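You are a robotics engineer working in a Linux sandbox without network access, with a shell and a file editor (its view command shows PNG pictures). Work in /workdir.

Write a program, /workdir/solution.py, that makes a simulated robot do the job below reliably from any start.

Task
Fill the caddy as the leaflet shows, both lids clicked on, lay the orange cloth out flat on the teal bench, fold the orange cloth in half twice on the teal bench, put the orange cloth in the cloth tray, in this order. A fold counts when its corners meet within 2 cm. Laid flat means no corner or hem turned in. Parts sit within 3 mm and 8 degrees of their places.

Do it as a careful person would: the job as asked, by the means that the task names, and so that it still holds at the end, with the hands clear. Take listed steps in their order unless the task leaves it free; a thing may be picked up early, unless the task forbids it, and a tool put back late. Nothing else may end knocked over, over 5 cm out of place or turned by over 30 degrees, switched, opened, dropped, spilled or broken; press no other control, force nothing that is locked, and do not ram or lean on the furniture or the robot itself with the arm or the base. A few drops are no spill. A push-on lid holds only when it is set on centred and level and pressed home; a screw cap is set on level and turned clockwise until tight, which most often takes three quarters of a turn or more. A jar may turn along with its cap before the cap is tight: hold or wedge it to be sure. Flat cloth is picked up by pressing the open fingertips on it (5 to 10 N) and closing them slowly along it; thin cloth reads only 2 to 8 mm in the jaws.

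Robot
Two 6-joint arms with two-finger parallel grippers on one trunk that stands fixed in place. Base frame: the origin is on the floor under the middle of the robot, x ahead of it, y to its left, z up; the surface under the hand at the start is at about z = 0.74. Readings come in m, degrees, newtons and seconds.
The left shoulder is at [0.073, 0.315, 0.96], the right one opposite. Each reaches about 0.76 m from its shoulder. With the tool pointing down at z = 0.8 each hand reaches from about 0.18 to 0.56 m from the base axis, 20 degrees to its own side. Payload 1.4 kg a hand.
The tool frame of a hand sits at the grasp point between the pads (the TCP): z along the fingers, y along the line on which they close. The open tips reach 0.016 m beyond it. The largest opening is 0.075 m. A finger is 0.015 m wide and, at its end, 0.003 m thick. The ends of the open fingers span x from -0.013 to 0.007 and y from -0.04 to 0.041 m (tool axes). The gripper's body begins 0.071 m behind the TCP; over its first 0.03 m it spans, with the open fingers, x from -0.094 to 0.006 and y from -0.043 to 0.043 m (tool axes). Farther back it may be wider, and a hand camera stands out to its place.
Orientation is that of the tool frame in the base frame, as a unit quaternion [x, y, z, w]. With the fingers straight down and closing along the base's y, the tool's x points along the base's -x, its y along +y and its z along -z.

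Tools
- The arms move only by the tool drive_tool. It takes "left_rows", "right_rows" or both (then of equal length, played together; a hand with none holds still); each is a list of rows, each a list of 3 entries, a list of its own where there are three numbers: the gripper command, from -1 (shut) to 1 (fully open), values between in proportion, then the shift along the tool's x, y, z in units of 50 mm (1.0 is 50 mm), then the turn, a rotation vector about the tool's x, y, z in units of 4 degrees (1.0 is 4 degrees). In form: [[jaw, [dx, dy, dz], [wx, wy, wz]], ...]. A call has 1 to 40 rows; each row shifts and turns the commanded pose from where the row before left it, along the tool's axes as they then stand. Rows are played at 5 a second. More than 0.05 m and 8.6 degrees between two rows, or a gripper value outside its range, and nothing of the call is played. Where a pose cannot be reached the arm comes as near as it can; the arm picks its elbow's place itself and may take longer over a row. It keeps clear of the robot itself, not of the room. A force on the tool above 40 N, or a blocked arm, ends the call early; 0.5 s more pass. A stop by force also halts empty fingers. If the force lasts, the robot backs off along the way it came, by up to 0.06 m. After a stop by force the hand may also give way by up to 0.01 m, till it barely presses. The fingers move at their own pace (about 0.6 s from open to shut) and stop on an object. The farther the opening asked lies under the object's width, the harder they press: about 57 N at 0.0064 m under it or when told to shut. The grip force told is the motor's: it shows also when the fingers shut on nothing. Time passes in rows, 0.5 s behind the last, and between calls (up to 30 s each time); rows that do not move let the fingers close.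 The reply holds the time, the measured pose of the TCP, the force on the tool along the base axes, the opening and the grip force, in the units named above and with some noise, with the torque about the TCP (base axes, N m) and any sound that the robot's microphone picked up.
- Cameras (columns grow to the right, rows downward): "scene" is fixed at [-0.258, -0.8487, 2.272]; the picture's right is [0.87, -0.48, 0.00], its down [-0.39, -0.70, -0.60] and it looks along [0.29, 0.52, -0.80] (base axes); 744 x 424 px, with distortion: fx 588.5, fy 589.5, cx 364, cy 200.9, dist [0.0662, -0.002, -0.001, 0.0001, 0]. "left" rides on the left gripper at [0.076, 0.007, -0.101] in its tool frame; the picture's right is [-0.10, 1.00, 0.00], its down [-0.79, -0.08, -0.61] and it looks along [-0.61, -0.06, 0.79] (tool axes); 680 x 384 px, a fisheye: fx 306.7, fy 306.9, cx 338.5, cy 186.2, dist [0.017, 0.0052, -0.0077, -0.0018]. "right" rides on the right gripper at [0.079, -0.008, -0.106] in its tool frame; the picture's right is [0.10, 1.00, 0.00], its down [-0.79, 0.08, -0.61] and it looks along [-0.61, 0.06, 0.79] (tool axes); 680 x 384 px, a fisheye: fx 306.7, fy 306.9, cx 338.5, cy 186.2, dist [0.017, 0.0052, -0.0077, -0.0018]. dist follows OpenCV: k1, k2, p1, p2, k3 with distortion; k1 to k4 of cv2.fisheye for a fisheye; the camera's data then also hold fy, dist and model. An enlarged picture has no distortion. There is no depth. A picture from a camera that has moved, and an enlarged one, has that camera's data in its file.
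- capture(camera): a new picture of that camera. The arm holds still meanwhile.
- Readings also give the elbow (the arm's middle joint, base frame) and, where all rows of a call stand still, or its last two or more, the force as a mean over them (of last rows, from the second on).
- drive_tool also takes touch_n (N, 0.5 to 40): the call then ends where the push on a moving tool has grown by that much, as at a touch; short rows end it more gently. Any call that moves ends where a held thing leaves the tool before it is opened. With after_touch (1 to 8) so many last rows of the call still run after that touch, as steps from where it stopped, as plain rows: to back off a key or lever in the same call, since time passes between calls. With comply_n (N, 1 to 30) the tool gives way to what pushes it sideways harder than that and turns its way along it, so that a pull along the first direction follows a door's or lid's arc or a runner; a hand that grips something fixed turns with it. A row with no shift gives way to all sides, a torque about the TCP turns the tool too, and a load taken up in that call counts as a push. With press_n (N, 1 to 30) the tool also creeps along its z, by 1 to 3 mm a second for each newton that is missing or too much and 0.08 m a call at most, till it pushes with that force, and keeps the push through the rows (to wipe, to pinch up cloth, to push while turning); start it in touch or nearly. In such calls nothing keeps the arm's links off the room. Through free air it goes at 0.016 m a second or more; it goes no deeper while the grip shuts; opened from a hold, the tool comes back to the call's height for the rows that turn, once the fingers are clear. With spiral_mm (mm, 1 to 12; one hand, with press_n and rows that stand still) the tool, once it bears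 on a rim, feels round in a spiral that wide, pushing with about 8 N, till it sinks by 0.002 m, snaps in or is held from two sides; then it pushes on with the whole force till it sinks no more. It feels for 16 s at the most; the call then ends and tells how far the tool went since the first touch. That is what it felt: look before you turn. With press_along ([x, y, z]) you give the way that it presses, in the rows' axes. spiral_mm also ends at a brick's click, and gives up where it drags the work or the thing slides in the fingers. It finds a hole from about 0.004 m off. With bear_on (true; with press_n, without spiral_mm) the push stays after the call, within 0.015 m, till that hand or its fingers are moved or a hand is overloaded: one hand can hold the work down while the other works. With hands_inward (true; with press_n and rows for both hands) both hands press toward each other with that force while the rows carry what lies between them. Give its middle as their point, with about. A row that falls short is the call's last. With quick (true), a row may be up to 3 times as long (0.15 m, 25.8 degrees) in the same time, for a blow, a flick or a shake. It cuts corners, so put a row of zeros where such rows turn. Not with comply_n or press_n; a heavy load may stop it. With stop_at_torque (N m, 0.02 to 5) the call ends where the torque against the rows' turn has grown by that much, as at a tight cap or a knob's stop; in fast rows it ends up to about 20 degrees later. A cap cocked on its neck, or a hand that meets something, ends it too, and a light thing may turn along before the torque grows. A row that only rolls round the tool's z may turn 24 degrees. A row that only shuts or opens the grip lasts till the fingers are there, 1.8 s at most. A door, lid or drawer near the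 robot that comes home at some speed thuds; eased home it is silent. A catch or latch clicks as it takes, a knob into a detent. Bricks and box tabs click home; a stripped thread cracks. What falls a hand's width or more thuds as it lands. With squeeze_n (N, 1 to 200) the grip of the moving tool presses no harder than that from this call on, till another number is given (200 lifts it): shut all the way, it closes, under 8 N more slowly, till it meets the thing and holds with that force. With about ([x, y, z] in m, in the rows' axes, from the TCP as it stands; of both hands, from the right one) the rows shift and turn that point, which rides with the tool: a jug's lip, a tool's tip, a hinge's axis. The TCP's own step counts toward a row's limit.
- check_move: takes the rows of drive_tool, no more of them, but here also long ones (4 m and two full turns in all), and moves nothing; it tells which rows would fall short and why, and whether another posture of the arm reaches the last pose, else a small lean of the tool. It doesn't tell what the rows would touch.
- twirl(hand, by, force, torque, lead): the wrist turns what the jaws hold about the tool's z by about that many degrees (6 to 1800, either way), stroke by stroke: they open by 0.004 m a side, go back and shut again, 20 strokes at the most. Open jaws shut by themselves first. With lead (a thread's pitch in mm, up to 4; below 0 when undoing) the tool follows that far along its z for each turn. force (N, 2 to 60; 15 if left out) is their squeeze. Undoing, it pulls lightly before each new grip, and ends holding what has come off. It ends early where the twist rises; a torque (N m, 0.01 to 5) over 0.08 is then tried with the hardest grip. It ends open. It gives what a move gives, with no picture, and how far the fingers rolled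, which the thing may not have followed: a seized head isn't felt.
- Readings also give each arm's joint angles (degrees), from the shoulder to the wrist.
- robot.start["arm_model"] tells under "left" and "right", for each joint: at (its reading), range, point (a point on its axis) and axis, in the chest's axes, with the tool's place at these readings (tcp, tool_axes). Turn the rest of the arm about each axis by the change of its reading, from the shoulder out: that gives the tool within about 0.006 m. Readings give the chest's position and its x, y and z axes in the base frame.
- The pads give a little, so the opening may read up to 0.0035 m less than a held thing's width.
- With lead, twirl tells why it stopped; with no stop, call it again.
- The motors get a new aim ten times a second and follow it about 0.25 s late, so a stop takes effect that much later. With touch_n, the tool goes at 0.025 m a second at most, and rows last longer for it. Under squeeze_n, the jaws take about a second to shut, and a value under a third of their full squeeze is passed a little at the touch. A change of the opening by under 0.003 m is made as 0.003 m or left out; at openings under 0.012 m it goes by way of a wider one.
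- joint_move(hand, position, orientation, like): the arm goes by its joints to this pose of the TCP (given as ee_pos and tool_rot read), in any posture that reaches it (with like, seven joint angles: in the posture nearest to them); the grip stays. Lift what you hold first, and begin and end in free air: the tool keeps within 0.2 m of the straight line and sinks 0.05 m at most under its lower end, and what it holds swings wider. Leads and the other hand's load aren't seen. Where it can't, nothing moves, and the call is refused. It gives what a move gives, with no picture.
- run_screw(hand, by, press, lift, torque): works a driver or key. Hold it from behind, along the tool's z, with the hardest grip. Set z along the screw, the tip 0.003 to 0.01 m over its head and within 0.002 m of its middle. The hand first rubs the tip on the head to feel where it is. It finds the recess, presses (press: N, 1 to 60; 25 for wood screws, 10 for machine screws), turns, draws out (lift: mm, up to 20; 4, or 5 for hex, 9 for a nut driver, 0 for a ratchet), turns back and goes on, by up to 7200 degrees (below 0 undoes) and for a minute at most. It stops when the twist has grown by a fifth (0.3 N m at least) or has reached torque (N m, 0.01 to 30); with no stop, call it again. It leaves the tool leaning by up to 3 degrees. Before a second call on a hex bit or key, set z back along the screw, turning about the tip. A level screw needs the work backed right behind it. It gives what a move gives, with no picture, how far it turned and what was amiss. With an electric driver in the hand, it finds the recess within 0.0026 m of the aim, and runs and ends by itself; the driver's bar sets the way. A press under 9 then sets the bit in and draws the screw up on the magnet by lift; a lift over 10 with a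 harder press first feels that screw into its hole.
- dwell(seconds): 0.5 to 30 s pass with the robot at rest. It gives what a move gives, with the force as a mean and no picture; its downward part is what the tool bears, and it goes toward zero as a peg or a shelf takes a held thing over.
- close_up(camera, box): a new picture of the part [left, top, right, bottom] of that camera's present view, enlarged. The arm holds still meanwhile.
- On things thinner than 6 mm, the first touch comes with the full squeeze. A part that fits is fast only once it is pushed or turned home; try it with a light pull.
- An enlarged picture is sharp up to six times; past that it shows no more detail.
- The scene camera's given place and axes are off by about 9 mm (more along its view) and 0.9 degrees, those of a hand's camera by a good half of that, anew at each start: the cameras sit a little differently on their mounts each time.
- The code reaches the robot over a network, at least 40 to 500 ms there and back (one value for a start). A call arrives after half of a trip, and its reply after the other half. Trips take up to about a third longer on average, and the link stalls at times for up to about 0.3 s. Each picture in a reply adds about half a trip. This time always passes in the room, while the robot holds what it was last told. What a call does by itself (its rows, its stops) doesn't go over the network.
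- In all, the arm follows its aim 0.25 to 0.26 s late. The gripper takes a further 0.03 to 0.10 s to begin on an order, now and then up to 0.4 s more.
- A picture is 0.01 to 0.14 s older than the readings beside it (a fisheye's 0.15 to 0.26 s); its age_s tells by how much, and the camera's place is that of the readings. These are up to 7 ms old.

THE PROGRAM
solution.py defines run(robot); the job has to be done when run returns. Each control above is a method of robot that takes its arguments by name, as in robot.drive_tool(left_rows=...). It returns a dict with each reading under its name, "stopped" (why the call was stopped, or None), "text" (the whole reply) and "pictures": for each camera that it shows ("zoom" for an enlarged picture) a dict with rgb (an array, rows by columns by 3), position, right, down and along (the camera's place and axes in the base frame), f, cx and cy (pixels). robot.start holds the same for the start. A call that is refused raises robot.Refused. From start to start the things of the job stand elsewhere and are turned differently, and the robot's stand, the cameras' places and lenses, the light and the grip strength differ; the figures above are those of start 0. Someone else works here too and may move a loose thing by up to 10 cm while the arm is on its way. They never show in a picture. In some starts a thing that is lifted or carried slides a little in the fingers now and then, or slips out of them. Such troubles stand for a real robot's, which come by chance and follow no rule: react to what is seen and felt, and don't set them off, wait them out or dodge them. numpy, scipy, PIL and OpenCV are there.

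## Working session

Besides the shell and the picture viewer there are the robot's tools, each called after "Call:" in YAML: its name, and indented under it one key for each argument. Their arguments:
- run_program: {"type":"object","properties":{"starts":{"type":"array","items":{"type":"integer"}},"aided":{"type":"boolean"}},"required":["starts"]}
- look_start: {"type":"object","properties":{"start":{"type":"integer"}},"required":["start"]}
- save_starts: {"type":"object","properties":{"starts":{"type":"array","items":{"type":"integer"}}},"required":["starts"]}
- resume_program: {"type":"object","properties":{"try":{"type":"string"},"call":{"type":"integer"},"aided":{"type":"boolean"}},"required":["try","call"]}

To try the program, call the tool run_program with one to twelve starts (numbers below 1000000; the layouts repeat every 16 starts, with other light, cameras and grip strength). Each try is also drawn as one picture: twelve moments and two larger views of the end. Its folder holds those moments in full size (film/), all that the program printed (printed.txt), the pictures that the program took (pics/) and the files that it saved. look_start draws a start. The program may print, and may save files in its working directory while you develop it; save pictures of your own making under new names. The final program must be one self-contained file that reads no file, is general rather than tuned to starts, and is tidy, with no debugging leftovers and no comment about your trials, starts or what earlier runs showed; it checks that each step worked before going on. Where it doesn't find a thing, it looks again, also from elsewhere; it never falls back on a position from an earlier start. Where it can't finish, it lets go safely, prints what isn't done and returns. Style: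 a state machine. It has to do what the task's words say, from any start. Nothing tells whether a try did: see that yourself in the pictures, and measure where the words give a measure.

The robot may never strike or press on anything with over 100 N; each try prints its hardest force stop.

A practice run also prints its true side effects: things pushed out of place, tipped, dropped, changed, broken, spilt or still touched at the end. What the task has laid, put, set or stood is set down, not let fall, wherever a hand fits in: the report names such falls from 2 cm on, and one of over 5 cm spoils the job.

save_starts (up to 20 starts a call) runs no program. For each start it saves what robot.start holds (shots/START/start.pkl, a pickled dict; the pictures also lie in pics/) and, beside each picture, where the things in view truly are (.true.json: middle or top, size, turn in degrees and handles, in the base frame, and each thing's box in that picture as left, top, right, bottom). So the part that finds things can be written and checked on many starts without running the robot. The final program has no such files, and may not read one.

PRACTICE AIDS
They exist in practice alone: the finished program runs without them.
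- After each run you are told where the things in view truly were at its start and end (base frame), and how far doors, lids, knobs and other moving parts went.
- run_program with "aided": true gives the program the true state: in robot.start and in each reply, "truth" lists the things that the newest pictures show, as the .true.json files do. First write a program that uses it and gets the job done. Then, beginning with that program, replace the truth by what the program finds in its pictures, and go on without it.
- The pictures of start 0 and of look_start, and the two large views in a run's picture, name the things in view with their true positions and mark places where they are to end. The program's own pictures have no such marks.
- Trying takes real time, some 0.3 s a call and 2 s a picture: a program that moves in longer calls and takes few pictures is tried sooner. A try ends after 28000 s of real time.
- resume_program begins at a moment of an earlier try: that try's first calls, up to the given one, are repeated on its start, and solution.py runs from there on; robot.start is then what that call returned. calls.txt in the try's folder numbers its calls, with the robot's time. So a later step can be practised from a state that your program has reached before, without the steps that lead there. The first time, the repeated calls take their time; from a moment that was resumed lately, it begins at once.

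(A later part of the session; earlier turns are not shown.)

```bash
cd /workdir/src; cat p0_head.py p1_arm.py
```

```text
"""Fill the cleaning caddy, then flatten the cloth, fold it twice and put it in the tray."""
import itertools
import re
from collections import Counter, namedtuple
from contextlib import suppress

import cv2
import numpy as np
from scipy.linalg import block_diag
from scipy.ndimage import gaussian_filter1d
from scipy.spatial.transform import Rotation

BENCH_Z = 0.74
HANDS = ("left", "right")
OPEN = 0.075
TIP = 0.015
UP = np.array([0.0, 0.0, 1.0])


class Trouble(Exception):
    """A step did not work; the state machine decides whether to try again."""


# ------------------------------------------------------------------ geometry

Pose = namedtuple("Pose", "p R")
Stance = namedtuple("Stance", "tip yaw lean roll", defaults=(0.0, 0.0))


def vec(*parts):
    return np.hstack(parts).astype(float)


def norm(v):
    return np.linalg.norm(v, axis=-1)


def unit(v):
    v = np.asarray(v, float)
    return v / (norm(v)[..., None] + 1e-12)


def dot(a, b):
    return (a * b).sum(-1)


def cross(a, b):
    return a[..., [1, 2, 0]] * b[..., [2, 0, 1]] - a[..., [2, 0, 1]] * b[..., [1, 2, 0]]


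def spun(axis, angle, v):
    """Vectors turned about unit axes."""
    cos, sin = np.cos(angle)[..., None], np.sin(angle)[..., None]
    return v * cos + cross(axis, v) * sin + axis * dot(axis, v)[..., None] * (1 - cos)


def turn(rotvec):
    return cv2.Rodrigues(np.asarray(rotvec, float))[0]


def turn_of(matrix):
    return Rotation.from_matrix(matrix).as_rotvec()


def squared_up(matrix):
    u, _, v = np.linalg.svd(matrix)
    return u @ v


def angle_about(axis, a, b):
    return np.arctan2(dot(axis, cross(a, b)), dot(a, b) - dot(a, axis) * dot(b, axis))


def wrapped(angle):
    return (angle + np.pi) % (2 * np.pi) - np.pi


def heading(v):
    return np.degrees(np.arctan2(v[1], v[0]))


def towards(degrees):
    angle = np.radians(degrees)
    return np.stack([np.cos(angle), np.sin(angle), 0 * angle], -1)


def on_bench(xy):
    xy = np.asarray(xy)[..., :2]
    return np.concatenate([xy, np.full_like(xy[..., :1], BENCH_Z)], -1)


def pointing(yaw=0.0, lean=0.0, roll=0.0):
    """Tool axes: the camera looks along yaw; the fingers lean that way, and roll to its left."""
    yaw, lean, roll = np.broadcast_arrays(yaw, lean, roll)
    across, down = (spun(towards(yaw), np.radians(roll), v) for v in (towards(yaw + 90), -UP))
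    along = spun(across, -np.radians(lean), down)
    return np.stack([cross(across, along), across, along], -1)


def tipped(tip, yaw, lean, roll=0.0):
    """The tool's pose with the lowest edge of its fingertips at a point."""
    rot, edge = pointing(yaw, lean, roll), 0.006 * np.clip(np.asarray(lean) / 10, -1, 1)
    return Pose(tip - rot[..., 2] * TIP - rot[..., 0] * edge[..., None], rot)


def stance_of(pose):
    _, across, along = pose.R.T
    yaw = heading(cross(across, UP))
    lean, roll = np.degrees(np.arcsin(np.clip([along @ towards(yaw), across[2]], -1, 1)))
    return Stance(pose.p - tipped(0, yaw, lean, roll).p, yaw, lean, roll)


def stacked(poses):
    return Pose(*map(np.array, zip(*poses)))


def picked(poses, which):
    return Pose(poses.p[which], poses.R[which])


def shifted(pose, by):
    return Pose(pose.p + by, pose.R)


def between(a, b, part):
    return Pose(a.p + (b.p - a.p) * part, a.R @ turn(turn_of(a.R.T @ b.R) * part))


def to_world(pose, points):
    return pose.p + np.asarray(points) @ pose.R.T


def carried(poses, points):
    """Where each of several poses takes the same points."""
    return poses.p[..., None, :] + points @ np.swapaxes(poses.R, -1, -2)


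def to_local(pose, points):
    return (np.asarray(points) - pose.p) @ pose.R


def joint(outer, inner):
    """A pose that is given in the axes of another."""
    return Pose(to_world(outer, inner.p), outer.R @ inner.R)


def relative(outer, pose):
    return Pose(to_local(outer, pose.p), outer.R.T @ pose.R)


def upright(point):
    return Pose(point, np.eye(3))

# ---------------------------------------------------------------------- arms

JOINTS = [0, 1, 3, 4, 5, 6]
LIMIT_MARGIN = np.radians(3.0)
HAND_MASS_CENTRE = np.array([-0.04, 0.0, -0.12])
STIFFNESS = np.array([80.0, 80.0, 80.0, 10.0, 10.0, 10.0])
BACKMOST_SHOULDER = np.radians(-26)
LEAST_BEND = np.radians(15)
RUN_UP = np.radians([0.4, 1.3, 1.8, 1.8, 1.0, 1.0])
HAND_BALLS = np.array([(0, 0, 0), (-0.044, 0.035, -0.08), (-0.044, -0.035, -0.08), (-0.044, 0, -0.166),
                       (0.078, 0, -0.115)])
BALL_RADII = np.array([0.025, 0.054, 0.054, 0.078, 0.05, 0.075, 0.07, 0.075, 0.082])
PLATFORM_EDGE = np.array([0.16, 0.87])


def apart(first, second):
    """The gap between two arms, given the middles of their balls."""
    return (norm(first[..., None, :] - second[..., None, :, :]) - BALL_RADII - BALL_RADII[:, None]).min((-1, -2))


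class Chain:
    """Kinematics of one arm: a turret, three parallel pitch joints and a two-axis wrist."""

    def __init__(self, model, chest):
        self.at = np.radians(model["at"])[JOINTS]
        self.low, self.high = np.radians(model["range"])[JOINTS].T
        self.points = np.array(model["point"])[JOINTS] + chest
        self.axes = unit(np.array(model["axis"])[JOINTS])
        self.tool = Pose(np.array(model["tcp"]) + chest, squared_up(np.array(model["tool_axes"]).T))
        self.wrist = self.points[5] + self.axes[5] * ((self.points[4] - self.points[5]) @ self.axes[5])
        self.radial = cross(self.axes[1], UP)
        self.base = self.points[0]
        self.upper, self.fore = (self._in_plane(link) for link in np.diff(self.points[1:4], axis=0))
        self.low[1:3] = BACKMOST_SHOULDER, self.at[2] - np.angle(self.fore / self.upper) + LEAST_BEND

    def frames(self, q):
        """The tool's pose, and a point on and the direction of each joint's axis."""
        rot, shift, points, axes = np.eye(3), np.zeros(3), [], []
        for point, axis, angle in zip(self.points, self.axes, q - self.at):
            points.append(rot @ point + shift)
            axes.append(rot @ axis)
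            step = turn(axis * angle)
            shift, rot = shift + rot @ (point - step @ point), rot @ step
        return Pose(rot @ self.tool.p + shift, rot @ self.tool.R), np.array(points), np.array(axes)

    def forward(self, q):
        return self.frames(q)[0]

    def jacobian(self, q, at=None):
        pose, points, axes = self.frames(q)
        return np.vstack([np.cross(axes, (pose.p if at is None else at) - points).T, axes.T])

    def _in_plane(self, v):
        return v[..., 2] + 1j * dot(v, self.radial)

    def links(self, q):
        """Where the elbow and the forearm's end are, for one or many sets of joint angles."""
        swing, first, second = np.moveaxis(q - self.at, -1, 0)[:3]
        elbow = spun(self.axes[1], first, self.points[2] - self.points[1]) + self.points[1] - self.base
        end = spun(self.axes[1], first + second, self.points[3] - self.points[2]) + elbow
        return [self.base + spun(self.axes[0], swing, point) for point in (elbow, end)]

    def inverse(self, pose):
        """Elbow-up joint angles for one or many poses; beyond reach the elbow comes out straight."""
        pitch_axis, tool = self.axes[1], self.tool
        wrist = pose.p + pose.R @ to_local(tool, self.wrist) - self.base
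        swing = angle_about(UP, self.radial, wrist)
        wrist, back, along = (spun(UP, -swing, v) for v in (wrist, pose.R[..., 0], pose.R[..., 2]))
        tilt_axis = np.sign(self.axes[4] @ cross(pitch_axis, tool.R[:, 2])) * unit(cross(pitch_axis, along))
        pitch = angle_about(pitch_axis, self.axes[4], tilt_axis)
        link, tool_back, tool_along, roll_axis = (spun(pitch_axis, pitch, v) for v in (
            self.points[3] - self.wrist, tool.R[:, 0], tool.R[:, 2], self.axes[5]))
        span = self._in_plane(self.base + wrist + link - self.points[1])
        cosine = (abs(self.upper) ** 2 + abs(span) ** 2 - abs(self.fore) ** 2) / (2 * abs(self.upper) * abs(span))
        elbow = abs(self.upper) * span / abs(span) * np.exp(-1j * np.arccos(np.clip(cosine, -1, 1)))
        first, second = np.angle(elbow / self.upper), np.angle((span - elbow) / self.fore)
        tilt = angle_about(tilt_axis, tool_along, along)
        roll = angle_about(spun(tilt_axis, tilt, roll_axis), spun(tilt_axis, tilt, tool_back), back)
        q = self.at + np.stack([swing * self.axes[0][2], first, second - first, pitch - second, tilt, roll], -1)
        middle = (self.low + self.high) / 2
        return middle + wrapped(q - middle)

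    def room(self, q):
        return np.minimum(q - self.low, self.high - q).min(-1)

    def refine(self, q, pose, spread=0.001):
        """Joint angles near q that fit a read pose."""
        for _ in range(2):
            now, jac = self.forward(q), self.jacobian(q)
            weight = 1 / vec([1e-4] * 3, [spread] * 3)
            miss = vec(pose.p - now.p, turn_of(pose.R @ now.R.T)) * weight
            jac = jac * weight[:, None]
            q = q + np.linalg.solve(jac.T @ jac + np.eye(6) / 0.001 ** 2, jac.T @ miss)
        return q


class Arm:
    """One arm: its readings, the pose it was last told, its friction and its calibration."""

    strictness = 1.0

    def __init__(self, name, start):
        self.name = name
        self.chain = Chain(start["arm_model"][name], np.array(start["chest position"]))
        self.q = self.chain.at.copy()
        self.told = self.chain.tool
        self.jaw = self.width = start[name + "_width"]
        self.force = np.zeros(3)
        self.squeeze = 0.0
        self.drag = np.radians([[0.35, 1.1, 0.8, 0.8, 0.8, 0.8]]) * [[-1], [1]]
        self.way = np.zeros(6)
        self.astray = False
        self.errors = np.zeros(13)
        camera = Picture(start["pictures"][name]).pose
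        self.mount = Pose(to_local(self.chain.tool, camera.p), self.chain.tool.R.T @ camera.R)

    def read(self, reply):
        name = self.name
        if name + "_ee_pos" not in reply:
            return
        pose = Pose(np.array(reply[name + "_ee_pos"]), Rotation.from_quat(reply[name + "_tool_rot"]).as_matrix())
        self.q = self.chain.refine(np.radians(reply[name + "_joint angles"])[JOINTS], pose)
        self.width = reply[name + "_width"]
        self.squeeze = reply[name + "_finger_force"]
        self.force = np.array(reply.get(name + "_mean force", reply[name + "_force"]))

    def error_basis(self, q, pose):
        """How the joints' true angles depend on their errors: offsets, the elbow's sag and the turret's scale."""
        chain = self.chain
        lever = pose.p + pose.R @ HAND_MASS_CENTRE - chain.links(q)[0]
        basis = np.tile(np.eye(6, 8), q.shape[:-1] + (1, 1))
        basis[..., 2, 6] = dot(cross(lever, -UP), spun(chain.axes[0], q[..., 0] - chain.at[0], chain.axes[2]))
        basis[..., 0, 7] = q[..., 0]
        return basis

    def true_pose(self, q, errors):
        """The errors are eight of the joints, then the shift and the tilt of the arm's foot."""
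        tool = self.chain.forward(q + self.error_basis(q, self.chain.forward(q)) @ errors[:8])
        foot, tilt = self.chain.base, turn(vec(errors[11:], 0))
        return Pose(foot + errors[8:11] + tilt @ (tool.p - foot), tilt @ tool.R)

    def error_jacobian(self, q):
        pose = self.chain.forward(q)
        swivel = np.cross(np.eye(3), pose.p - self.chain.base).T
        foot = np.block([[np.eye(3), swivel], [np.zeros((3, 3)), np.eye(3)]])
        return np.hstack([self.chain.jacobian(q) @ self.error_basis(q, pose), foot[:, :5]])

    @property
    def pose(self):
        return self.true_pose(self.q, self.errors)

    @property
    def stance(self):
        return stance_of(self.pose)

    @property
    def laden(self):
        return self.width > self.jaw + 0.0008 and self.jaw < 0.001

    def solve(self, pose):
        """The readings at which the tool truly has a pose, or each of many."""
        foot, tilt = self.chain.base, turn(vec(self.errors[11:], 0))
        pose = Pose(foot + (pose.p - foot - self.errors[8:11]) @ tilt, tilt.T @ pose.R)
        q = self.chain.inverse(pose)
        return q - self.error_basis(q, pose) @ self.errors[:8]

    def reaches(self, pose, margin=LIMIT_MARGIN):
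        return self.chain.room(self.solve(pose)) >= margin

    def balls(self, pose):
        """The middles of balls that enclose hand and forearm."""
        elbow, end = (point[..., None, :] for point in self.chain.links(self.solve(pose)))
        return np.concatenate([carried(pose, HAND_BALLS), end + (elbow - end) * [[0], [0.28], [0.56], [0.85]]], -2)

    def comfortable(self, pose, sag=0.0):
        """Whether poses are well in reach and, even if commanded that much lower, clear of the robot's platform."""
        beyond = np.maximum(self.balls(pose)[..., ::2] - PLATFORM_EDGE - [0, sag], 0)
        return self.reaches(pose, 2 * LIMIT_MARGIN) & np.all(norm(beyond) > BALL_RADII - 0.005, -1)

    def joints_for(self, pose):
        if not self.reaches(pose, 0.0):
            raise Trouble(f"the {self.name} hand cannot reach {np.round(pose.p, 3)}")
        return self.solve(pose)

    @property
    def lag(self):
        return self.chain.refine(self.chain.inverse(self.told), self.told) - self.q

    def commands(self, path, share=1.0):
        """Joint commands that lead each moving joint by its friction."""
        lead, before, out = self.lag.clip(*self.drag), self.q, []
        for q in path:
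            moving = np.abs(q - before) > np.radians(0.025)
            way = np.sign(q - before)
            drag = np.where(way > 0, self.drag[1], self.drag[0])
            lead = np.where(moving, drag * share, lead)
            self.way = np.where(moving, way, self.way)
            before = np.where(moving, q, before)
            out.append(q + lead if self.chain.room(q + lead) > 0 else q)
        return out

    def effort(self, q, force, point=(0, 0, TIP)):
        """The lead of the joints that makes a point of the tool push with a force."""
        return self.chain.jacobian(q, to_world(self.chain.forward(q), point))[:3].T @ force / STIFFNESS

    def learn(self, before):
        """Take the lag of the joints that have just slid as their friction."""
        lag = self.lag
        for joint, moved in enumerate(self.q - before):
            if moved * self.way[joint] > np.radians(0.08) and abs(lag[joint]) < np.radians(3):
                side = int(moved > 0)
                gain = 0.8 if abs(moved) < np.radians(3) else 0.3
                self.drag[side, joint] += gain * (lag[joint] - self.drag[side, joint])
        self.drag.sort(axis=0)


class Motion:
    """Moves the arms in true coordinates and takes pictures."""

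    def __init__(self, robot):
        self.robot = robot
        self.arms = {name: Arm(name, robot.start) for name in HANDS}
        self.reply, self.snaps = robot.start, 0

    def call(self, control, **arguments):
        try:
            reply = getattr(self.robot, control)(**arguments)
        except self.robot.Refused as refusal:
            raise Trouble(f"{control} was refused: {refusal}") from refusal
        for arm in self.arms.values():
            arm.read(reply)
        self.reply = reply
        self.snaps += bool(re.search(r"heard:.*(snap|click)", reply["text"]))
        return reply

    def play(self, tracks, **options):
        """Play lists of (commanded pose, opening), one for each arm. True if all of it ran."""
        count = max(len(track) for track in tracks.values())
        tracks = {arm: [(arm.told, arm.jaw)] + track + track[-1:] * (count - len(track))
                  for arm, track in tracks.items()}
        steps = {arm: [track[0]] for arm, track in tracks.items()}
        for i in range(count):
            pairs = {arm: track[i:i + 2] for arm, track in tracks.items()}
            size = max(max(norm(b.p - a.p) / 0.049, norm(turn_of(a.R.T @ b.R)) / np.radians(8.4))
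                       for (a, _), (b, _) in pairs.values())
            parts = int(size) + 1
            for arm, ((a, _), (b, jaw)) in pairs.items():
                steps[arm] += [(between(a, b, (k + 1) / parts), jaw) for k in range(parts)]
        total = len(next(iter(steps.values()))) - 1
        return all(self._drive({arm: track[i:i + 41] for arm, track in steps.items()}, options)
                   for i in range(0, total, 40))

    def _drive(self, tracks, options):
        rows = {arm.name + "_rows": [[float(np.clip(2 * jaw / OPEN - 1, -1, 1)),
                                      (to_local(a, b.p) / 0.05).round(7).tolist(),
                                      (np.degrees(turn_of(a.R.T @ b.R)) / 4).round(7).tolist()]
                                     for (a, _), (b, jaw) in zip(track, track[1:])]
                for arm, track in tracks.items()}
        reply = self.call("drive_tool", **rows, **options)
        cut = reply["stopped"] or "out of reach" in reply["text"]
        row = re.search(r"row (\d+)", reply["stopped"] or reply["text"]) if cut else None
        for arm, track in tracks.items():
            last = min(int(row.group(1)), len(track) - 1) if row else len(track) - 1
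            arm.told, arm.jaw = track[last]
            if "row's line" in reply["text"]:
                along = unit(arm.told.p - track[last - 1][0].p)
                arm.told = shifted(arm.told, along * ((arm.chain.forward(arm.q).p - arm.told.p) @ along))
            elif cut:
                arm.told = between(track[last - 1][0], arm.told, 0.5)
            arm.astray |= bool(cut)
        if "now the measured one" in reply["text"]:
            for arm in self.arms.values():
                arm.told, arm.astray = arm.chain.forward(arm.q), False
        return not cut

    def follow(self, paths, jaws=None, share=1.0, rest=0, press=0.0, **options):
        """Take the arms through lists of joint readings, one a row, with the fingertips pressing down so hard."""
        tracks, befores = {}, {}
        for arm, path in paths.items():
            self.regain(arm)
            jaw = arm.jaw if jaws is None else jaws
            track = [(arm.chain.forward(q + arm.effort(q, -press * UP)), jaw) for q in arm.commands(path, share)]
            tracks[arm], befores[arm] = track + track[-1:] * rest, arm.q
        done = self.play(tracks, **options)
        if done and not press:
            for arm, before in befores.items():
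                arm.learn(before)
        return done

    @staticmethod
    def paces(length, step):
        """Parts of a way, one a row, that start and end gently."""
        count = int(np.ceil(length / step)) or 1
        weights = np.minimum(np.minimum(np.arange(1, count + 3), np.arange(count + 2, 0, -1)), 3.0)
        if count < 3:
            weights = np.ones(count)
        return np.cumsum(weights) / weights.sum()

    def through(self, ways, step, **options):
        """Move at an even pace through lists of joint readings, equally many for each arm."""
        knots = {arm: np.array([arm.q, *way]) for arm, way in ways.items()}
        lengths = [np.maximum(norm(np.diff([arm.chain.forward(q).p for q in way], axis=0)),
                              0.25 * np.abs(np.diff(way, axis=0)).max(1)) for arm, way in knots.items()]
        marks = vec(0, np.cumsum(np.max(lengths, 0) + 1e-6))
        parts = self.paces(marks[-1], step) * marks[-1]
        return self.follow({arm: np.column_stack([np.interp(parts, marks, joint) for joint in way.T])
                            for arm, way in knots.items()}, **options)

    def straight(self, goals, step=0.02, **options):
        """Move the tools along straight lines, cutting past what is out of reach on the way."""
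        ways = {}
        for arm, goal in goals.items():
            poses = [between(arm.pose, goal, part) for part in np.arange(1, 8) / 8]
            way = np.array([arm.q, *map(arm.solve, poses), arm.joints_for(goal)])
            known = np.flatnonzero(vec(1, arm.chain.room(way[1:]) >= 0))
            ways[arm] = np.column_stack([np.interp(range(1, 9), known, joint) for joint in way[known].T])
        return self.through(ways, step, **options)

    def settle(self, goals, within=0.0005, tries=5, point=np.zeros(3)):
        """Creep on until a point of each tool is where the goals have it."""
        for _ in range(tries):
            paths = {}
            for arm, goal in goals.items():
                now = arm.pose
                if (norm(to_world(now, point) - to_world(goal, point)) > within
                        or norm(turn_of(goal.R @ now.R.T)) > np.radians(0.2) + within * 8):
                    paths[arm] = [arm.joints_for(goal)]
            if not paths or not self.follow(paths, share=0.95, rest=1):
                return

    def edge_in(self, arm, goal, onward, point, tries):
        """Come to a pose with each joint sliding as it will when the tool goes on from there, so that friction repeats."""
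        self.regain(arm)
        q = arm.joints_for(goal)
        way = arm.solve(shifted(goal, onward)) - q
        side, joints = (way > 0).astype(int), np.arange(6)
        start = q - np.sign(way) * np.maximum(np.abs(way), RUN_UP)
        for _ in range(tries):
            lead = arm.drag[side, joints]
            back = start + arm.drag[1 - side, joints]
            knots = arm.q + arm.lag, back, back, start + lead, q + lead + 0.15 * (start - q), q + lead, q + lead
            parts = int(4 + norm(arm.pose.p - goal.p) / 0.01), 2, 2, 6, 3, 1
            path = np.vstack([np.linspace(a, b, count + 1)[1:] for a, b, count in zip(knots, knots[1:], parts)])
            if not self.play({arm: [(arm.chain.forward(command), arm.jaw) for command in path]}):
                raise Trouble(f"a move was stopped: {self.reply['stopped'] or 'out of reach'}")
            arm.drag[side, joints] += 0.7 * (arm.lag - lead)
            miss = to_world(arm.pose, point) - to_world(goal, point)
            if norm(miss * [1, 1, 0.3]) < 0.0007:
                break

    def go_on(self, arm, shift, step):
        """Move on the way that the joints are sliding, with the same lead."""
        lead, pose = arm.lag, arm.pose
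        return self.play({arm: [(arm.chain.forward(arm.solve(shifted(pose, shift * part)) + lead), arm.jaw)
                                for part in self.paces(norm(shift), step)]})

    def regain(self, arm):
        """In free air, make sure of the commanded pose after a call that was cut short."""
        if arm.astray:
            now, arm.astray = arm.chain.forward(arm.q), False
            with suppress(Trouble):
                self.call("joint_move", hand=arm.name, position=now.p.tolist(),
                          orientation=Rotation.from_matrix(now.R).as_quat().tolist())
                arm.told = now

    def push(self, loads, point=(0, 0, TIP), rows=3, **options):
        """Lead each tool from where it stands so that a point of it presses with a force."""
        return self.play({arm: [(arm.chain.forward(arm.q + arm.lag + arm.effort(arm.q, force, point) * share), arm.jaw)
                                for share in np.arange(1, rows + 1) / rows] for arm, force in loads.items()}, **options)

    def grip(self, arms, opening, rows=1, drift=np.zeros(3), **options):
        """Open or shut the fingers, evenly over some rows, while the hands drift."""
        return self.play({arm: [(shifted(arm.told, drift * part), arm.jaw + (opening - arm.jaw) * part)
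                                for part in np.arange(1, rows + 1) / rows] for arm in arms}, **options)

    def picture(self, camera, box=None):
        if box is None:
            return Picture(self.call("capture", camera=camera)["pictures"][camera])
        return Picture(self.call("close_up", camera=camera, box=[int(v) for v in box])["pictures"]["zoom"])
```

```bash
cd /workdir/src; cat p4_hands.py; cat dbg.py x0.py
```

```text
# ------------------------------------------------------------ looking and going

CRUISE = 0.95
ARM_GAP = 0.012
VIEWS = ((0, 0, 0, 0.36), (-50, 10, 15, 0.30), (45, 25, -15, 0.33), (-20, 35, 0, 0.40), (25, -8, 20, 0.30),
         (-75, 0, -15, 0.33), (70, 5, 10, 0.32))
YAW_STEPS, LEAN_STEPS = (grid.ravel() for grid in np.meshgrid(np.arange(-120.0, 121, 6), np.arange(-60.0, 81, 4)))
SHELF = Plan((0.13, -0.25), (0.75, 0.8), 0.003)
Post = namedtuple("Post", "foot radius height")


class Hands(Motion):
    """Motion that is guided by the hand cameras."""

    def __init__(self, robot):
        super().__init__(robot)
        self.survey = Survey(self.arms.values())
        self.left, self.right = self.arms["left"], self.arms["right"]
        self.own = {self.left: "caddy", self.right: "tray"}
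        self.posts, self.maps = {}, {}

    def look(self, arm, box=None, fixtures=(), search=False):
        """A posed picture; the named fixtures in it refine the calibration."""
        picture = self.survey.adopt(self.picture(arm.name, box), arm)
        picture.shows = [name for name in fixtures if self.survey.observe(picture, name, search)]
        return picture

    @staticmethod
    def viewing(arm, target, rot, distance, down=17.0, aside=0.0):
        """The tool's pose from which a target shows at these angles from the fingers' direction."""
        sight = unit(vec(-np.tan(np.radians(down)), np.tan(np.radians(aside)), 1))
        return Pose(target - rot @ (sight * distance + arm.mount.p), rot)

    @staticmethod
    def bearing(arm, point):
        return heading(point - arm.chain.base)

    def gaps(self, points, ignore=()):
        """How far points are from the fixed things, the robot's platform and the standing parts."""
        x, y, z = np.moveaxis(to_local(self.survey.pose_of("caddy"), points), -1, 0)
        caddy, tray = FIXTURES["caddy"], FIXTURES["tray"]
        across = np.abs(to_local(self.survey.pose_of("tray"), points)[..., :2]).max(-1)
        gaps = {"caddy": np.maximum.reduce([np.abs(x) - caddy.half[0], np.abs(y) - caddy.half[1], z - caddy.height]),
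                "leaflet": np.maximum.reduce([0.05 + 0.6 * z - 0.8 * x, -0.19 - y, z - 0.26]),
                "walls": np.minimum(0.29 - x, 0.37 - y),
                "platform": norm(np.maximum(points[..., ::2] - PLATFORM_EDGE, 0)) - 0.008,
                "tray": np.maximum(np.abs(across - tray.half[0] + 0.003) - 0.003, z - tray.height)}
        for name, (foot, radius, height) in self.posts.items():
            gaps[name] = np.maximum(norm(points[..., :2] - foot[:2]) - radius, points[..., 2] - foot[2] - height)
        cells = tuple(np.moveaxis(np.clip(SHELF.index(points), 0, np.array(SHELF.xy.shape[:2]) - 1).astype(int), -1, 0))
        if "covered" in self.maps:
            gaps["leaflet"] = np.maximum(gaps["leaflet"], self.maps["covered"][cells] - 0.3 * z - 0.005)
        if "cloth" in self.maps:
            gaps["cloth"] = np.maximum(self.maps["cloth"][cells] + 0.004, z - 0.055)
        return np.minimum.reduce([gap for name, gap in gaps.items() if name not in ignore])

    def clearance(self, arm, poses, opening, ignore=()):
        """How far a hand keeps from all things at each of several poses; only the fingers may touch the bench."""
        fingers, body = (carried(poses, points) for points in hand_points(opening))
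        forearm = self.gaps(arm.balls(poses)[..., 5:, :]) - BALL_RADII[5:]
        return np.concatenate([self.gaps(fingers, ignore), self.gaps(body), body[..., 2] - BENCH_Z, forearm], -1).min(-1)

    def stances(self, wishes, opening, sag=0.0, gap=ARM_GAP):
        """The stances nearest to the wished ones that are in reach and clear of all things and of each other."""
        options = []
        for arm, (tip, yaw, lean, roll) in wishes.items():
            yaws, leans = yaw + YAW_STEPS, lean + LEAN_STEPS
            poses = tipped(tip, yaws, leans, roll)
            costs = np.hypot(arm.strictness * YAW_STEPS, 1.3 * LEAN_STEPS)
            costs = 0.3 * costs if arm.laden else costs + 30 * (leans < -0.5)
            good = np.flatnonzero(arm.comfortable(poses, sag) & (leans > (-40 if arm.laden else -15)))
            clear = self.clearance(arm, picked(poses, good), arm.width if arm.laden else opening)
            if np.all(clear < 0):
                raise Trouble(f"the {arm.name} hand finds no room at {np.round(tip, 3)}")
            costs[good] = np.hypot(costs[good], 8000 * np.maximum(0.012 - clear, 0))
            good = good[clear >= 0]
            options.append((costs[good] ** 2, yaws[good], leans[good], arm.balls(picked(poses, good))))
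        options += [(np.zeros(1), None, None, arm.balls(arm.pose)[None]) for arm in self.own if arm not in wishes]
        return {arm: wishes[arm]._replace(yaw=yaws[i], lean=leans[i])
                for arm, (_, yaws, leans, _), i in zip(wishes, options, self._pair(*options, gap))}

    @staticmethod
    def _pair(first, second, gap):
        """The cheapest pair of two arms' options in which they keep clear of each other."""
        order = np.argsort(first[0][:, None] + second[0], axis=None)
        for start in range(0, min(len(order), 100000), 2000):
            i, j = np.divmod(order[start:start + 2000], len(second[0]))
            clear = np.flatnonzero(apart(first[3][i], second[3][j]) > gap)
            if len(clear):
                return i[clear[0]], j[clear[0]]
        raise Trouble("the hands would meet")

    def _course(self, ways, gap):
        """Joint readings along lists of wished stances, and the index of the wish that each is on its way to."""
        knots = {arm: np.array([vec(*stance) for stance in (arm.stance, *way)]) for arm, way in ways.items()}
        for way in knots.values():
            way[:, 3] = np.unwrap(way[:, 3], period=360)
        lengths = np.max([norm(np.diff(way, axis=0) * np.repeat([1, 0.002], 3)) for way in knots.values()], 0)
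        paths, legs, last = {arm: [] for arm in ways}, [], {arm: way[0] for arm, way in knots.items()}
        for i, length in enumerate(lengths):
            for part in np.linspace(0, 1, int(length / 0.04) + 2)[1:]:
                wishes = {arm: way[i] + (way[i + 1] - way[i]) * part for arm, way in knots.items()}
                stay = 0.0 if (i, part) == (len(lengths) - 1, 1) else 0.3
                wishes = {arm: Stance(wish[:3], *(wish + (last[arm] - wish) * stay)[3:5], wish[5]) for arm, wish in wishes.items()}
                for arm, stance in self.stances(wishes, max(arm.jaw for arm in ways), gap=gap).items():
                    last[arm] = vec(*stance)
                    paths[arm].append(arm.solve(tipped(*stance)))
                legs.append(i)
        return paths, legs

    def sweep(self, ways, step=0.015, **options):
        """Take the fingertips through lists of wished stances, with more room if the robot finds the arms too near."""
        for gap in ARM_GAP + np.array([0.0, 0.015, 0.03]):
            paths, legs = self._course(ways, gap)
            if self.through(paths, step, **options):
                return
            if self.reply["stopped"]:
                break
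            leg = legs[np.argmin(sum(norm(path - arm.q) for arm, path in paths.items()))]
            ways, step = {arm: way[leg:] for arm, way in ways.items()}, step * 0.7
        raise Trouble(f"a move was stopped: {self.reply['stopped'] or 'out of reach'}")

    def raised(self, arm, pose, height):
        """A reachable pose at least this high, over or else behind the given one."""
        lifted = shifted(pose, UP * max(height - pose.p[2], 0))
        yaw = self.bearing(arm, pose.p)
        for back, lean in itertools.product((0, 0.03, 0.06, 0.1, 0.15), (0, 8, 16, 25)):
            goal = Pose(lifted.p - towards(yaw) * back, turn(towards(yaw - 90) * np.radians(lean)) @ pose.R)
            if arm.reaches(goal):
                return goal
        raise Trouble(f"the {arm.name} hand has no room above {np.round(pose.p, 3)}")

    def swing(self, goals, step, detour=True, **options):
        """Turn each joint evenly, both arms together or one first, so that they keep clear of each other."""
        ways = {arm: np.linspace(arm.q, arm.joints_for(goals[arm]) if arm in goals else arm.q, 11) for arm in self.own}
        left, right = (arm.balls(stacked([arm.true_pose(q, arm.errors) for q in way])) for arm, way in ways.items())
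        gaps, even = apart(left[:, None], right), np.arange(11)
        early, late = np.minimum(np.arange(21), 10), np.maximum(np.arange(21) - 10, 0)
        timing = max(((even, even), (early, late), (late, early)), key=lambda t: min(gaps[t][1:-1].min(), 2 * ARM_GAP))
        if detour and gaps[timing].min() < min(gaps[0, 0], ARM_GAP) - 0.008 and not any(arm.laden for arm in ways):
            homes = {arm: self.home(arm) for arm in self.own}
            return self.swing(homes, step, False) and self.swing(goals, step, False, **options)
        return self.through({arm: ways[arm][steps[1:]] for arm, steps in zip(ways, timing) if arm in goals}, step,
                            **options)

    def travel(self, goals, height=CRUISE, **options):
        """Go up, across and down to the goals."""
        overs = {arm: self.raised(arm, goal, height) for arm, goal in goals.items()}
        low = any(goal.p[2] < height for goal in goals.values())
        for pace in (0.025, 0.015, 0.01):
            ups = {arm: self.raised(arm, arm.pose, height) for arm in goals if arm.pose.p[2] < height - 0.02}
            if ((not ups or self.straight(ups, pace)) and self.swing(overs, 1.6 * pace, **({} if low else options))
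                    and (not low or self.straight(goals, pace, **options))):
                return
            if self.reply["stopped"]:
                break
        raise Trouble(f"a move was stopped: {self.reply['stopped'] or 'out of reach'}")

    @staticmethod
    def home(arm):
        """A pose on the hand's own side, high over the bench's front edge."""
        yaw = np.sign(arm.chain.base[1]) * 25
        return Pose(vec(arm.chain.base[:2], 1.0) + towards(yaw) * 0.24, pointing(yaw))

    def park(self, *arms):
        self.travel({arm: self.home(arm) for arm in arms}, jaws=OPEN)

    def find_fixtures(self):
        """Look about until each hand has seen its own fingers and, roughly, the fixture on its side."""
        blind, places = set(self.own), {}
        for aside, out, yaw in ((0, 0.22, 0), (0.1, 0.22, 25), (-0.1, 0.22, -25), (0, 0.3, 0), (0.1, 0.27, -40),
                                (-0.1, 0.27, 40), (0, 0.18, 50), (0, 0.18, -50)):
            arms = [arm for arm in self.own if arm in blind or arm not in places]
            if not arms:
                break
            self.travel({arm: Pose(vec(arm.chain.base[:2] + [out, aside], 1.0), pointing(yaw, 8)) for arm in arms},
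                        jaws=OPEN, rest=1)
            for arm in arms:
                picture = self.look(arm)
                if arm in blind and self.survey.observe_fingers(picture):
                    blind.remove(arm)
                place = self.survey.match(picture, self.own[arm])
                if place is not None:
                    places[arm] = vec(place[:2], BENCH_Z)
        if len(places) < len(self.own):
            raise Trouble("the caddy or the tray was not found")
        return places

    def fixture_view(self, arm, target, swing, lean, roll, distance):
        tray, yaw = self.own[arm] == "tray", self.bearing(arm, target) + swing * np.sign(arm.chain.base[1])
        for more, farther, down in itertools.product((0, 10, 20), (0, 0.04, -0.03), (19, 25)):
            rot = turn(towards(yaw) * np.radians(roll)) @ pointing(yaw, lean + more)
            goal = self.viewing(arm, target, rot, distance + farther + 0.04 * tray, down + 6 * tray)
            if goal.p[2] > 0.9 and arm.comfortable(goal):
                return goal
        return None

    def calibrate(self):
        """Look at the fixtures from many sides, which tells how the arms truly stand."""
        places, seen = self.find_fixtures(), dict.fromkeys(self.own, 0)
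        for view in VIEWS * 2:
            goals = {arm: self.fixture_view(arm, places[arm], *view) for arm in self.own if seen[arm] < 6}
            goals = {arm: goal for arm, goal in goals.items() if goal is not None}
            if goals:
                self.travel(goals, 0.9, rest=1)
            for arm in goals:
                if self.look(arm, fixtures=[self.own[arm]], search=True).shows:
                    places[arm] = self.survey.pose_of(self.own[arm]).p
                    seen[arm] += 1
        if min(seen.values()) < 3:
            raise Trouble("the caddy or the tray was not seen clearly")
        for arm, other in ((self.left, self.right), (self.right, self.left)):
            self.park(other)
            self.look_across(arm, self.own[other])
        self.park(self.right)

    def look_across(self, arm, name):
        """Look at the other hand's fixture, which ties the two arms' calibrations together."""
        target, side = self.survey.pose_of(name).p, np.sign(arm.chain.base[1])
        for spot in ((0.33, 0.02 * side), (0.42, 0.08 * side), (0.25, 0.0)):
            yaw = heading(target - vec(spot, 0))
            goal = Pose(vec(spot, 1.02), pointing(yaw, 25))
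            if arm.comfortable(goal):
                self.travel({arm: goal}, rest=1)
                if self.look(arm, fixtures=[name], search=True).shows:
                    return


import pickle as _pk, time as _tm, os as _os, traceback as _tb
LOG = []
def log(*a):
    LOG.append(a)
def say(*a):
    LOG.append(('say', ' '.join(np.array2string(x, precision=4, suppress_small=True, max_line_width=200) if isinstance(x, np.ndarray) else (f'{x:.4f}' if isinstance(x, float) else str(x)) for x in a)))
def dump():
    _pk.dump(LOG, open('log.pkl', 'wb'))
    open('say.txt', 'w').write('\n'.join(e[1] for e in LOG if e[0] == 'say')+'\n')
_call = Motion.call
def _logged(self, control, **arguments):
    r = _call(self, control, **arguments)
    self.calls = getattr(self, 'calls', 0) + 1
    if r.get('truth'): self.truth = {**getattr(self,'truth',{}), **{t['name']: t for t in r['truth'] if 'centre' in t or 'bench' in t['name']}}
    LOG.append(('call', self.calls, control, arguments, r))
    return r
Motion.call = _logged
_look = Hands.look
def _looked(self, arm, *a, **k):
    p = _look(self, arm, *a, **k)
    LOG.append(('look', self.calls, arm.name, tuple(p.pose), tuple(p.tool), p.opening, self.survey.state.copy()))
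    return p
Hands.look = _looked
def truth(m, name):
    return {**{t['name']: t for t in m.robot.start.get('truth', []) if 'centre' in t or 'bench' in t['name']}, **getattr(m, 'truth', {})}[name]
def gauge(m):
    if 'centre' not in truth(m,'cloth tray'): m.truth['cloth tray']['centre']=m.truth['cloth tray']['top']
    return vec((m.survey.pose_of('caddy').p[:2] - truth(m, 'cleaning caddy')['centre'][:2] + m.survey.pose_of('tray').p[:2] - truth(m, 'cloth tray')['centre'][:2]) / 2, 0)
class _P(_pk.Pickler):
    def persistent_id(self, o):
        if o is _ROBOT[0]: return 'robot'
        if isinstance(o, type) and globals().get(o.__name__) is o and o.__module__ == __name__: return 'class:' + o.__name__
class _U(_pk.Unpickler):
    def persistent_load(self, i): return _ROBOT[0] if i == 'robot' else globals()[i[6:]]
_ROBOT = [None]
def checkpoint(m, obj=None, tag=''):
    say('checkpoint', m.calls, tag, 't=%.0f' % m.reply.get('time_s',0))
    reply, m.reply = m.reply, {k: v for k, v in m.reply.items() if k != 'pictures'}
    _P(open('ck%d.pkl' % m.calls, 'wb')).dump(obj or m); m.reply = reply
def restore(path):
    o = _U(open(path, 'rb')).load(); m = getattr(o, 'hands', o)
    m.__dict__.setdefault('maps',{}); m.__dict__.setdefault('snaps',0)
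    for a in m.arms.values(): a.__dict__.setdefault('astray', False); a.chain=Chain(_ROBOT[0].start['arm_model'][a.name], np.array(_ROBOT[0].start['chest position'])) if 'FAKE' in globals() else a.chain
    return o
def guarded(robot, work):
    _ROBOT[0] = robot
    try: work(robot)
    except Exception as e: say("EXC",repr(e),[(f.name,f.lineno) for f in _tb.extract_tb(e.__traceback__)][1:]); print("EXC",repr(e)[:150])
    finally: dump()
def run(robot): guarded(robot, work)
def corners(m): return np.array(truth(m,'orange cloth')['own_corners'])+gauge(m)
def mm(a): return str((np.asarray(a)*1e3).round().astype(int).tolist())
def tell(m,tag):
    t=truth(m,'orange cloth'); say(tag,m.calls,'open',t['lies_open'],'top',t['top_z'],mm(corners(m)))
def _js(s):
    import json; return json.load(open(f'/workdir/shots/{s}/pics/000_scene.true.json'))['things']
def layout(robot):
    if 'FAKE' in globals(): return FAKE
    def key(T): return np.array([t for t in T if t['name']=='orange cloth'][0]['own_corners'])
    k=int(np.argmin([np.abs(key(_js(s))-key(robot.start['truth'])).sum() for s in range(16)]))
    base=_pk.load(open(f'/workdir/shots/{k}/start.pkl','rb'))['pictures']['scene']
    return k+16*int(norm(np.array(base['position'])-robot.start['pictures']['scene']['position'])>1e-3)
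def begin(robot):
    """fresh: calibrate; resumed: the checkpoint whose hands stand as now"""
    import glob
    if 'FAKE' in globals():
        m=restore(glob.glob('/workdir/runs/018_start0/ck*.pkl')[0]); m.posts={}; m.variant=FAKE; m.stage=0
        for a in m.arms.values(): a.told=a.chain.forward(a.q)
        if _os.environ.get('XY'):
            X,Y=map(float,_os.environ['XY'].split(',')); m.survey.state[38:40]=X-.005,Y+.26; m.survey.state[41:43]=X-.105,Y-.4
            m.posts={n:Post(to_world(m.survey.pose_of('caddy'),vec(x,y,.006)),r,.1) for n,(x,y,r) in HOLES.items()}
        return m
    if RESUME=='auto':
        import glob
        q=np.array(robot.start['left_joint angles']+robot.start['right_joint angles']) if 'left_ee_pos' in robot.start else None
        run,call=eval(open('/workdir/next.txt').read())[nth(FIRST)]; ck=sorted(glob.glob('/workdir/runs/%s/ck*.pkl'%run),key=lambda f:int(f.split('ck')[-1][:-4])); m=restore([f for f in ck if int(f.split('ck')[-1][:-4])<=call][-1])
        m.calls=call; m.call('dwell',seconds=.5)
        for a in m.arms.values(): a.jaw=a.width*(a.width>.005); a.astray=True; m.regain(a)
        return m
    if RESUME: return restore('/workdir/runs/%s.pkl'%RESUME)
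    m=Hands(robot); m.variant=layout(robot); m.stage=0; m.calibrate()
    m.truth={**{t['name']:t for t in robot.start['truth'] if 'centre' in t},**m.truth}; checkpoint(m); return m
```

```bash
cd /workdir/dev; cat f2.py; cat sum.sh; python3 f2.py 097:1 097:5 097:6 097:8 097:13 097:3; cat ../src/p2_picture.py | sed -n 1,110p
```

```text
from show import *
import sys,re
st0=pickle.load(open('/workdir/shots/0/start.pkl','rb'))
def true_c(r):
    return np.array([t for t in r['truth'] if t['name']=='orange cloth'][0]['own_corners'])
for a in sys.argv[1:]:
    run,s=map(int,a.split(':'))
    LOG=pickle.load(open(f'/workdir/runs/{run:03d}_start{s}/log.pkl','rb')); calls={e[1]:e for e in LOG if e[0]=='call'}
    st=pickle.load(open(f'/workdir/shots/{s%16}/start.pkl','rb')); arms=[Arm(n,st) for n in HANDS]
    for i,e in enumerate(LOG):
        if e[0]=='see': last=e
        if e[0]=='look': state=e[6]
        if e[0]=='say' and 'checkpoint' in e[1] and 'fold_once' in e[1]:
            c=last[5]; d=c-c.mean(0); o=np.argsort(np.arctan2(d[:,1],d[:,0])); c=c[o]  # near right, far right, far left, near left
            p=[x[1] for x in LOG[i:] if x[0]=='say' and 'pinch' in x[1]][0]; n=int(p.split()[1])
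            f=[x[1] for x in LOG[i:] if x[0]=='say' and ' far ' in x[1]]
            if not f: continue
            after=np.array(eval(f[0][f[0].index('[['):]))[o]
            for k,arm in enumerate(arms):
                arm.errors=state[19*k+6:19*k+19]; rolls=[]; first=max(j for j in range(n-8,n) if calls[j][4].get('left_width',0)>.045)
                for j in (first-1,first,n):
                    arm.read(calls[j][4]); rolls.append(arm.stance.roll); tip=arm.stance.tip
                near,far=((3,2),(0,1))[k]; mid=(c[near]+c[far])/2; off=(mid-tip)[0]*1e3
                h=np.array([1,142*(1-2*k),0]); L=[norm(after[j]-h) for j in (near,far)]
                print(a,arm.name[0],'rolls',np.round(rolls,2),'z %.1f'%(tip[2]*1e3-740),'pinch nearer by %.0f'%off,'crease nearer by %.0f'%((L[1]-L[0])/2),'=> asym %.0f'%((L[1]-L[0])/2-off),'F',calls[first][4][arm.name+'_force'],'T',calls[first][4][arm.name+'_torque'],'w',arm.width)
for d in $(ls -d /workdir/runs/$1_start* | sort -t t -k3 -n); do echo "== ${d##*/}"; grep -E "${G:-^see|TROU|EXC}" $d/say.txt | sed -E "${SED:-s/ at \[[^]]*\]//; s/ span \[[^]]*\]//; s/see cloth //}" | cut -c1-${W:-170}; done
097:1 l rolls [-0.38 -0.5   0.78] z 0.6 pinch nearer by 0 crease nearer by -1 => asym -1 F [-2.0, 0.5, 7.9] T [0.01, -0.11, -0.07] w 0.0018
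097:1 r rolls [0.28 0.18 1.31] z -0.3 pinch nearer by -3 crease nearer by 1 => asym 3 F [-0.3, 0.4, 7.0] T [0.01, 0.02, 0.04] w 0.0018
097:5 l rolls [-0.03 -0.11  1.1 ] z 1.1 pinch nearer by -1 crease nearer by 7 => asym 8 F [-0.4, -0.9, 9.5] T [0.03, -0.06, -0.07] w 0.0016
097:5 r rolls [ 0.23  0.11 -0.32] z 0.5 pinch nearer by 7 crease nearer by 17 => asym 10 F [0.1, 0.6, 7.0] T [-0.03, 0.02, -0.05] w 0.0016
097:5 l rolls [0.67 0.27 0.64] z 0.3 pinch nearer by 9 crease nearer by 8 => asym -2 F [0.3, -0.8, 8.6] T [0.07, 0.13, -0.01] w 0.0016
097:5 r rolls [ 0.41  0.07 -0.34] z -0.9 pinch nearer by 8 crease nearer by 16 => asym 8 F [0.4, 0.2, 6.9] T [-0.03, -0.03, 0.03] w 0.0024
097:6 l rolls [0.14 0.13 1.12] z 1.2 pinch nearer by 1 crease nearer by 0 => asym -1 F [0.2, -0.8, 8.6] T [-0.06, -0.01, 0.0] w 0.0022
097:6 r rolls [ 0.29 -0.1  -0.3 ] z -1.8 pinch nearer by 10 crease nearer by 19 => asym 8 F [-0.4, 0.7, 7.1] T [-0.06, 0.0, -0.01] w 0.0018
097:8 l rolls [0.35 0.15 0.52] z 0.9 pinch nearer by 4 crease nearer by 3 => asym -1 F [-0.5, 0.6, 7.2] T [-0.01, -0.03, -0.06] w 0.0018
097:8 r rolls [ 0.05 -0.27 -0.22] z -1.9 pinch nearer by 6 crease nearer by 18 => asym 13 F [0.0, 0.6, 6.4] T [-0.08, -0.06, 0.0] w 0.0018
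097:13 l rolls [0.23 0.22 0.57] z 1.9 pinch nearer by -3 crease nearer by 1 => asym 4 F [-0.5, -0.3, 9.2] T [-0.02, -0.15, -0.01] w 0.0018
097:13 r rolls [ 0.2  -0.03  0.79] z -1.4 pinch nearer by -2 crease nearer by 0 => asym 3 F [0.9, 0.5, 8.1] T [-0.02, -0.12, 0.0] w 0.0018
097:3 l rolls [-0.04 -0.19 -0.92] z 1.3 pinch nearer by 10 crease nearer by 18 => asym 8 F [-4.7, 2.9, 7.0] T [-0.08, -0.05, 0.0] w 0.0018
097:3 r rolls [ 0.14  0.   -0.55] z -1.4 pinch nearer by 7 crease nearer by 14 => asym 7 F [-0.6, -0.1, 7.2] T [0.0, 0.1, -0.04] w 0.0022
097:3 l rolls [0.3 0.1 0.4] z 1.3 pinch nearer by 5 crease nearer by 3 => asym -1 F [1.7, -1.2, 8.0] T [-0.01, 0.22, -0.02] w 0.0018
097:3 r rolls [0.32 0.03 0.47] z -1.1 pinch nearer by 11 crease nearer by 13 => asym 1 F [0.7, 0.8, 8.7] T [-0.04, 0.12, -0.06] w 0.0018


# ------------------------------------------------------------------ pictures

HUES = {"red": (-12, 14), "orange": (17, 39), "yellow": (42, 68), "green": (100, 150),
        "teal": (155, 194), "blue": (200, 235)}
Outline = namedtuple("Outline", "points tangents inward")
Edges = namedtuple("Edges", "points misses slopes tried")


class Picture:
    """A picture with its lens and the pose of its camera."""

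    def __init__(self, data):
        self.rgb = data["rgb"]
        self.pose = Pose(np.array(data["position"], float),
                         squared_up(np.array([data["right"], data["down"], data["along"]]).T))
        self.focal = np.array([data["f"], data.get("fy", data["f"])])
        self.centre = np.array([data["cx"], data["cy"]])
        self.fisheye = data.get("model") == "fisheye"
        self.dist = np.array(data.get("dist", np.zeros(4)), float)
        self.size = np.array(self.rgb.shape[1::-1])
        self.zoom = self.focal[0] / 307
        smooth = cv2.GaussianBlur(self.rgb.astype(np.float32) / 255, (0, 0), 0.7)
        self.hue, self.saturation, self.value = cv2.split(cv2.cvtColor(smooth, cv2.COLOR_RGB2HSV))
        light = (self.rgb.astype(np.float32) / 255) ** 2.2
        self.light = cv2.GaussianBlur(light, (0, 0), 0.7) * (100 / np.percentile(light[::4, ::4, 1], 70))
        self.tints = self.light @ np.float32([[1.5, 0, 0], [-0.35, -1, 0.4], [0, 1, 0]])
        self.clear = np.zeros(self.rgb.shape[:2], np.uint8)
        self.clear[2:-2, 2:-2] = 1
        if self.fisheye:
            rows, columns = np.indices(self.clear.shape)
            self.clear[np.hypot(columns - self.centre[0], rows - self.centre[1]) > 1.06 * self.focal[0]] = 0

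    def _bend(self, square):
        k = self.dist
        square = np.minimum(square, 2.1)
        return 1 + square * (k[0] + square * (k[1] + square * (k[2] + square * k[3])))

    def project(self, points):
        local = to_local(self.pose, points)
        flat, depth = local[..., :2], local[..., 2:]
        if self.fisheye:
            off = norm(flat)[..., None] + 1e-12
            angle = np.arctan2(off, depth)
            return flat / off * angle * self._bend(angle ** 2) * self.focal + self.centre
        return flat / np.maximum(depth, 1e-3) * self.focal + self.centre

    def rays(self, pixels):
        flat = (np.asarray(pixels, float) - self.centre) / self.focal
        if not self.fisheye:
            return unit(np.concatenate([flat, np.ones_like(flat[..., :1])], -1)) @ self.pose.R.T
        angle = off = norm(flat)[..., None] + 1e-12
        for _ in range(5):
            angle = off / self._bend(angle ** 2)
        return np.concatenate([flat / off * np.sin(angle), np.cos(angle)], -1) @ self.pose.R.T

    def on_plane(self, pixels, z):
        rays = self.rays(pixels)
        return self.pose.p + rays * (z - self.pose.p[2]) / np.minimum(rays[..., 2:], -1e-3)

    def colour(self, name):
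        """The mask of one colour."""
        if name == "dark":
            return (self.value < 0.42) & (self.saturation < 0.33)
        if name == "pale":
            return (self.value > 0.4) & (self.saturation < 0.25)
        if name == "bare":
            return self.saturation < 0.33
        low, high = HUES[name]
        floor = {"teal": 0.28, "orange": 0.55, "yellow": 0.5, "red": 0.45}.get(name, 0.38)
        return ((self.hue - low) % 360 < high - low) & (self.saturation > floor) & (self.value > 0.12)

    def mix(self, *weights):
        """A weighted sum of the channels, in linear light scaled to the picture's middle brightness."""
        return self.light @ np.float32(weights)

    @staticmethod
    def read(image, pixels, outside=0.0):
        """An image's values at an array of pixels."""
        pixels = np.asarray(pixels, np.float32)
        grid = pixels if pixels.ndim == 3 else pixels.reshape(-1, 1, 2)
        values = cv2.remap(image.astype(np.float32), grid, None, cv2.INTER_LINEAR,
                           borderMode=cv2.BORDER_CONSTANT, borderValue=[outside] * 3)
        return values.reshape(pixels.shape[:-1] + image.shape[2:])

    def shape(self, points):
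        """The mask of the convex body that these points span."""
        mask = np.zeros_like(self.clear)
        points = points[to_local(self.pose, points)[:, 2] > (-0.02 if self.fisheye else 0.005)]
        if len(points) > 2:
            pixels = np.rint(self.project(points).clip(-20000, 20000)).astype(np.int32)
            cv2.fillConvexPoly(mask, cv2.convexHull(pixels), 1)
        return mask

    def hide(self, points):
        self.clear[self.shape(points) > 0] = 0

    def edges(self, image, outline, reach, floor):
        """Find where an image rises on the way out across an outline; any change counts in a colour image."""
        points, tangents, inward = outline
        at = self.project(points)
        along = unit(self.project(points + tangents * 1e-4) - at)
        out = along[:, ::-1] * [1, -1]
        out *= -np.sign(((self.project(points + inward * 1e-4) - at) * out).sum(1))[:, None]
        seen = np.all([self.read(self.clear, at + out * side) > 0.99 for side in (-2, 2)], 0) if len(at) else []
        if not np.any(seen):
            return Edges(np.zeros((0, 3)), np.zeros(0), np.zeros((0, 3)), 0)
        points, at, along, out = points[seen], at[seen], along[seen], out[seen]
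        steps = np.arange(-reach - 3, reach + 3.01, 0.5)
```

```bash
cd /workdir/runs; grep -l "near the other" 097_*/say.txt; grep -c TROU 097_*/say.txt; grep -n -m1 -B6 -A5 "near the other" $(grep -l "near the other" 097_*/say.txt | head -1) | cut -c1-330
```

```text
097_start5/say.txt
097_start6/say.txt
097_start9/say.txt
097_start1/say.txt:0
097_start13/say.txt:0
097_start2/say.txt:4
097_start3/say.txt:3
097_start4/say.txt:1
097_start5/say.txt:6
097_start6/say.txt:13
097_start7/say.txt:9
097_start8/say.txt:0
097_start9/say.txt:3
28-TROUBLE fold_again 197 Trouble('the upper half of the cloth has not turned over cleanly') fold_again 
29-> recover_cloth 197 
30-TROUBLE inspect_cloth 203 Trouble('a move was stopped: out of reach') see 
31-> recover_cloth 203 
32-TROUBLE inspect_cloth 210 Trouble('a move was stopped: out of reach') see 
33-> recover_cloth 210 
34:TROUBLE inspect_cloth 215 Trouble('a move was stopped: stopped in row 5 (left hand): the arm was blocked (arm near the other arm); the commanded pose is now the measured one') see time_s: 479.6
35-left_ee_pos: [0.4179, 0.1729, 0.9883]
36-left_tool_rot: [0.377, 0.924, -0.032, 0.053]
37-left_force: [-2.9, 2.1, -2.5]
38-left_torque: [0.06, 0.06, 0.0]
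39-le
```

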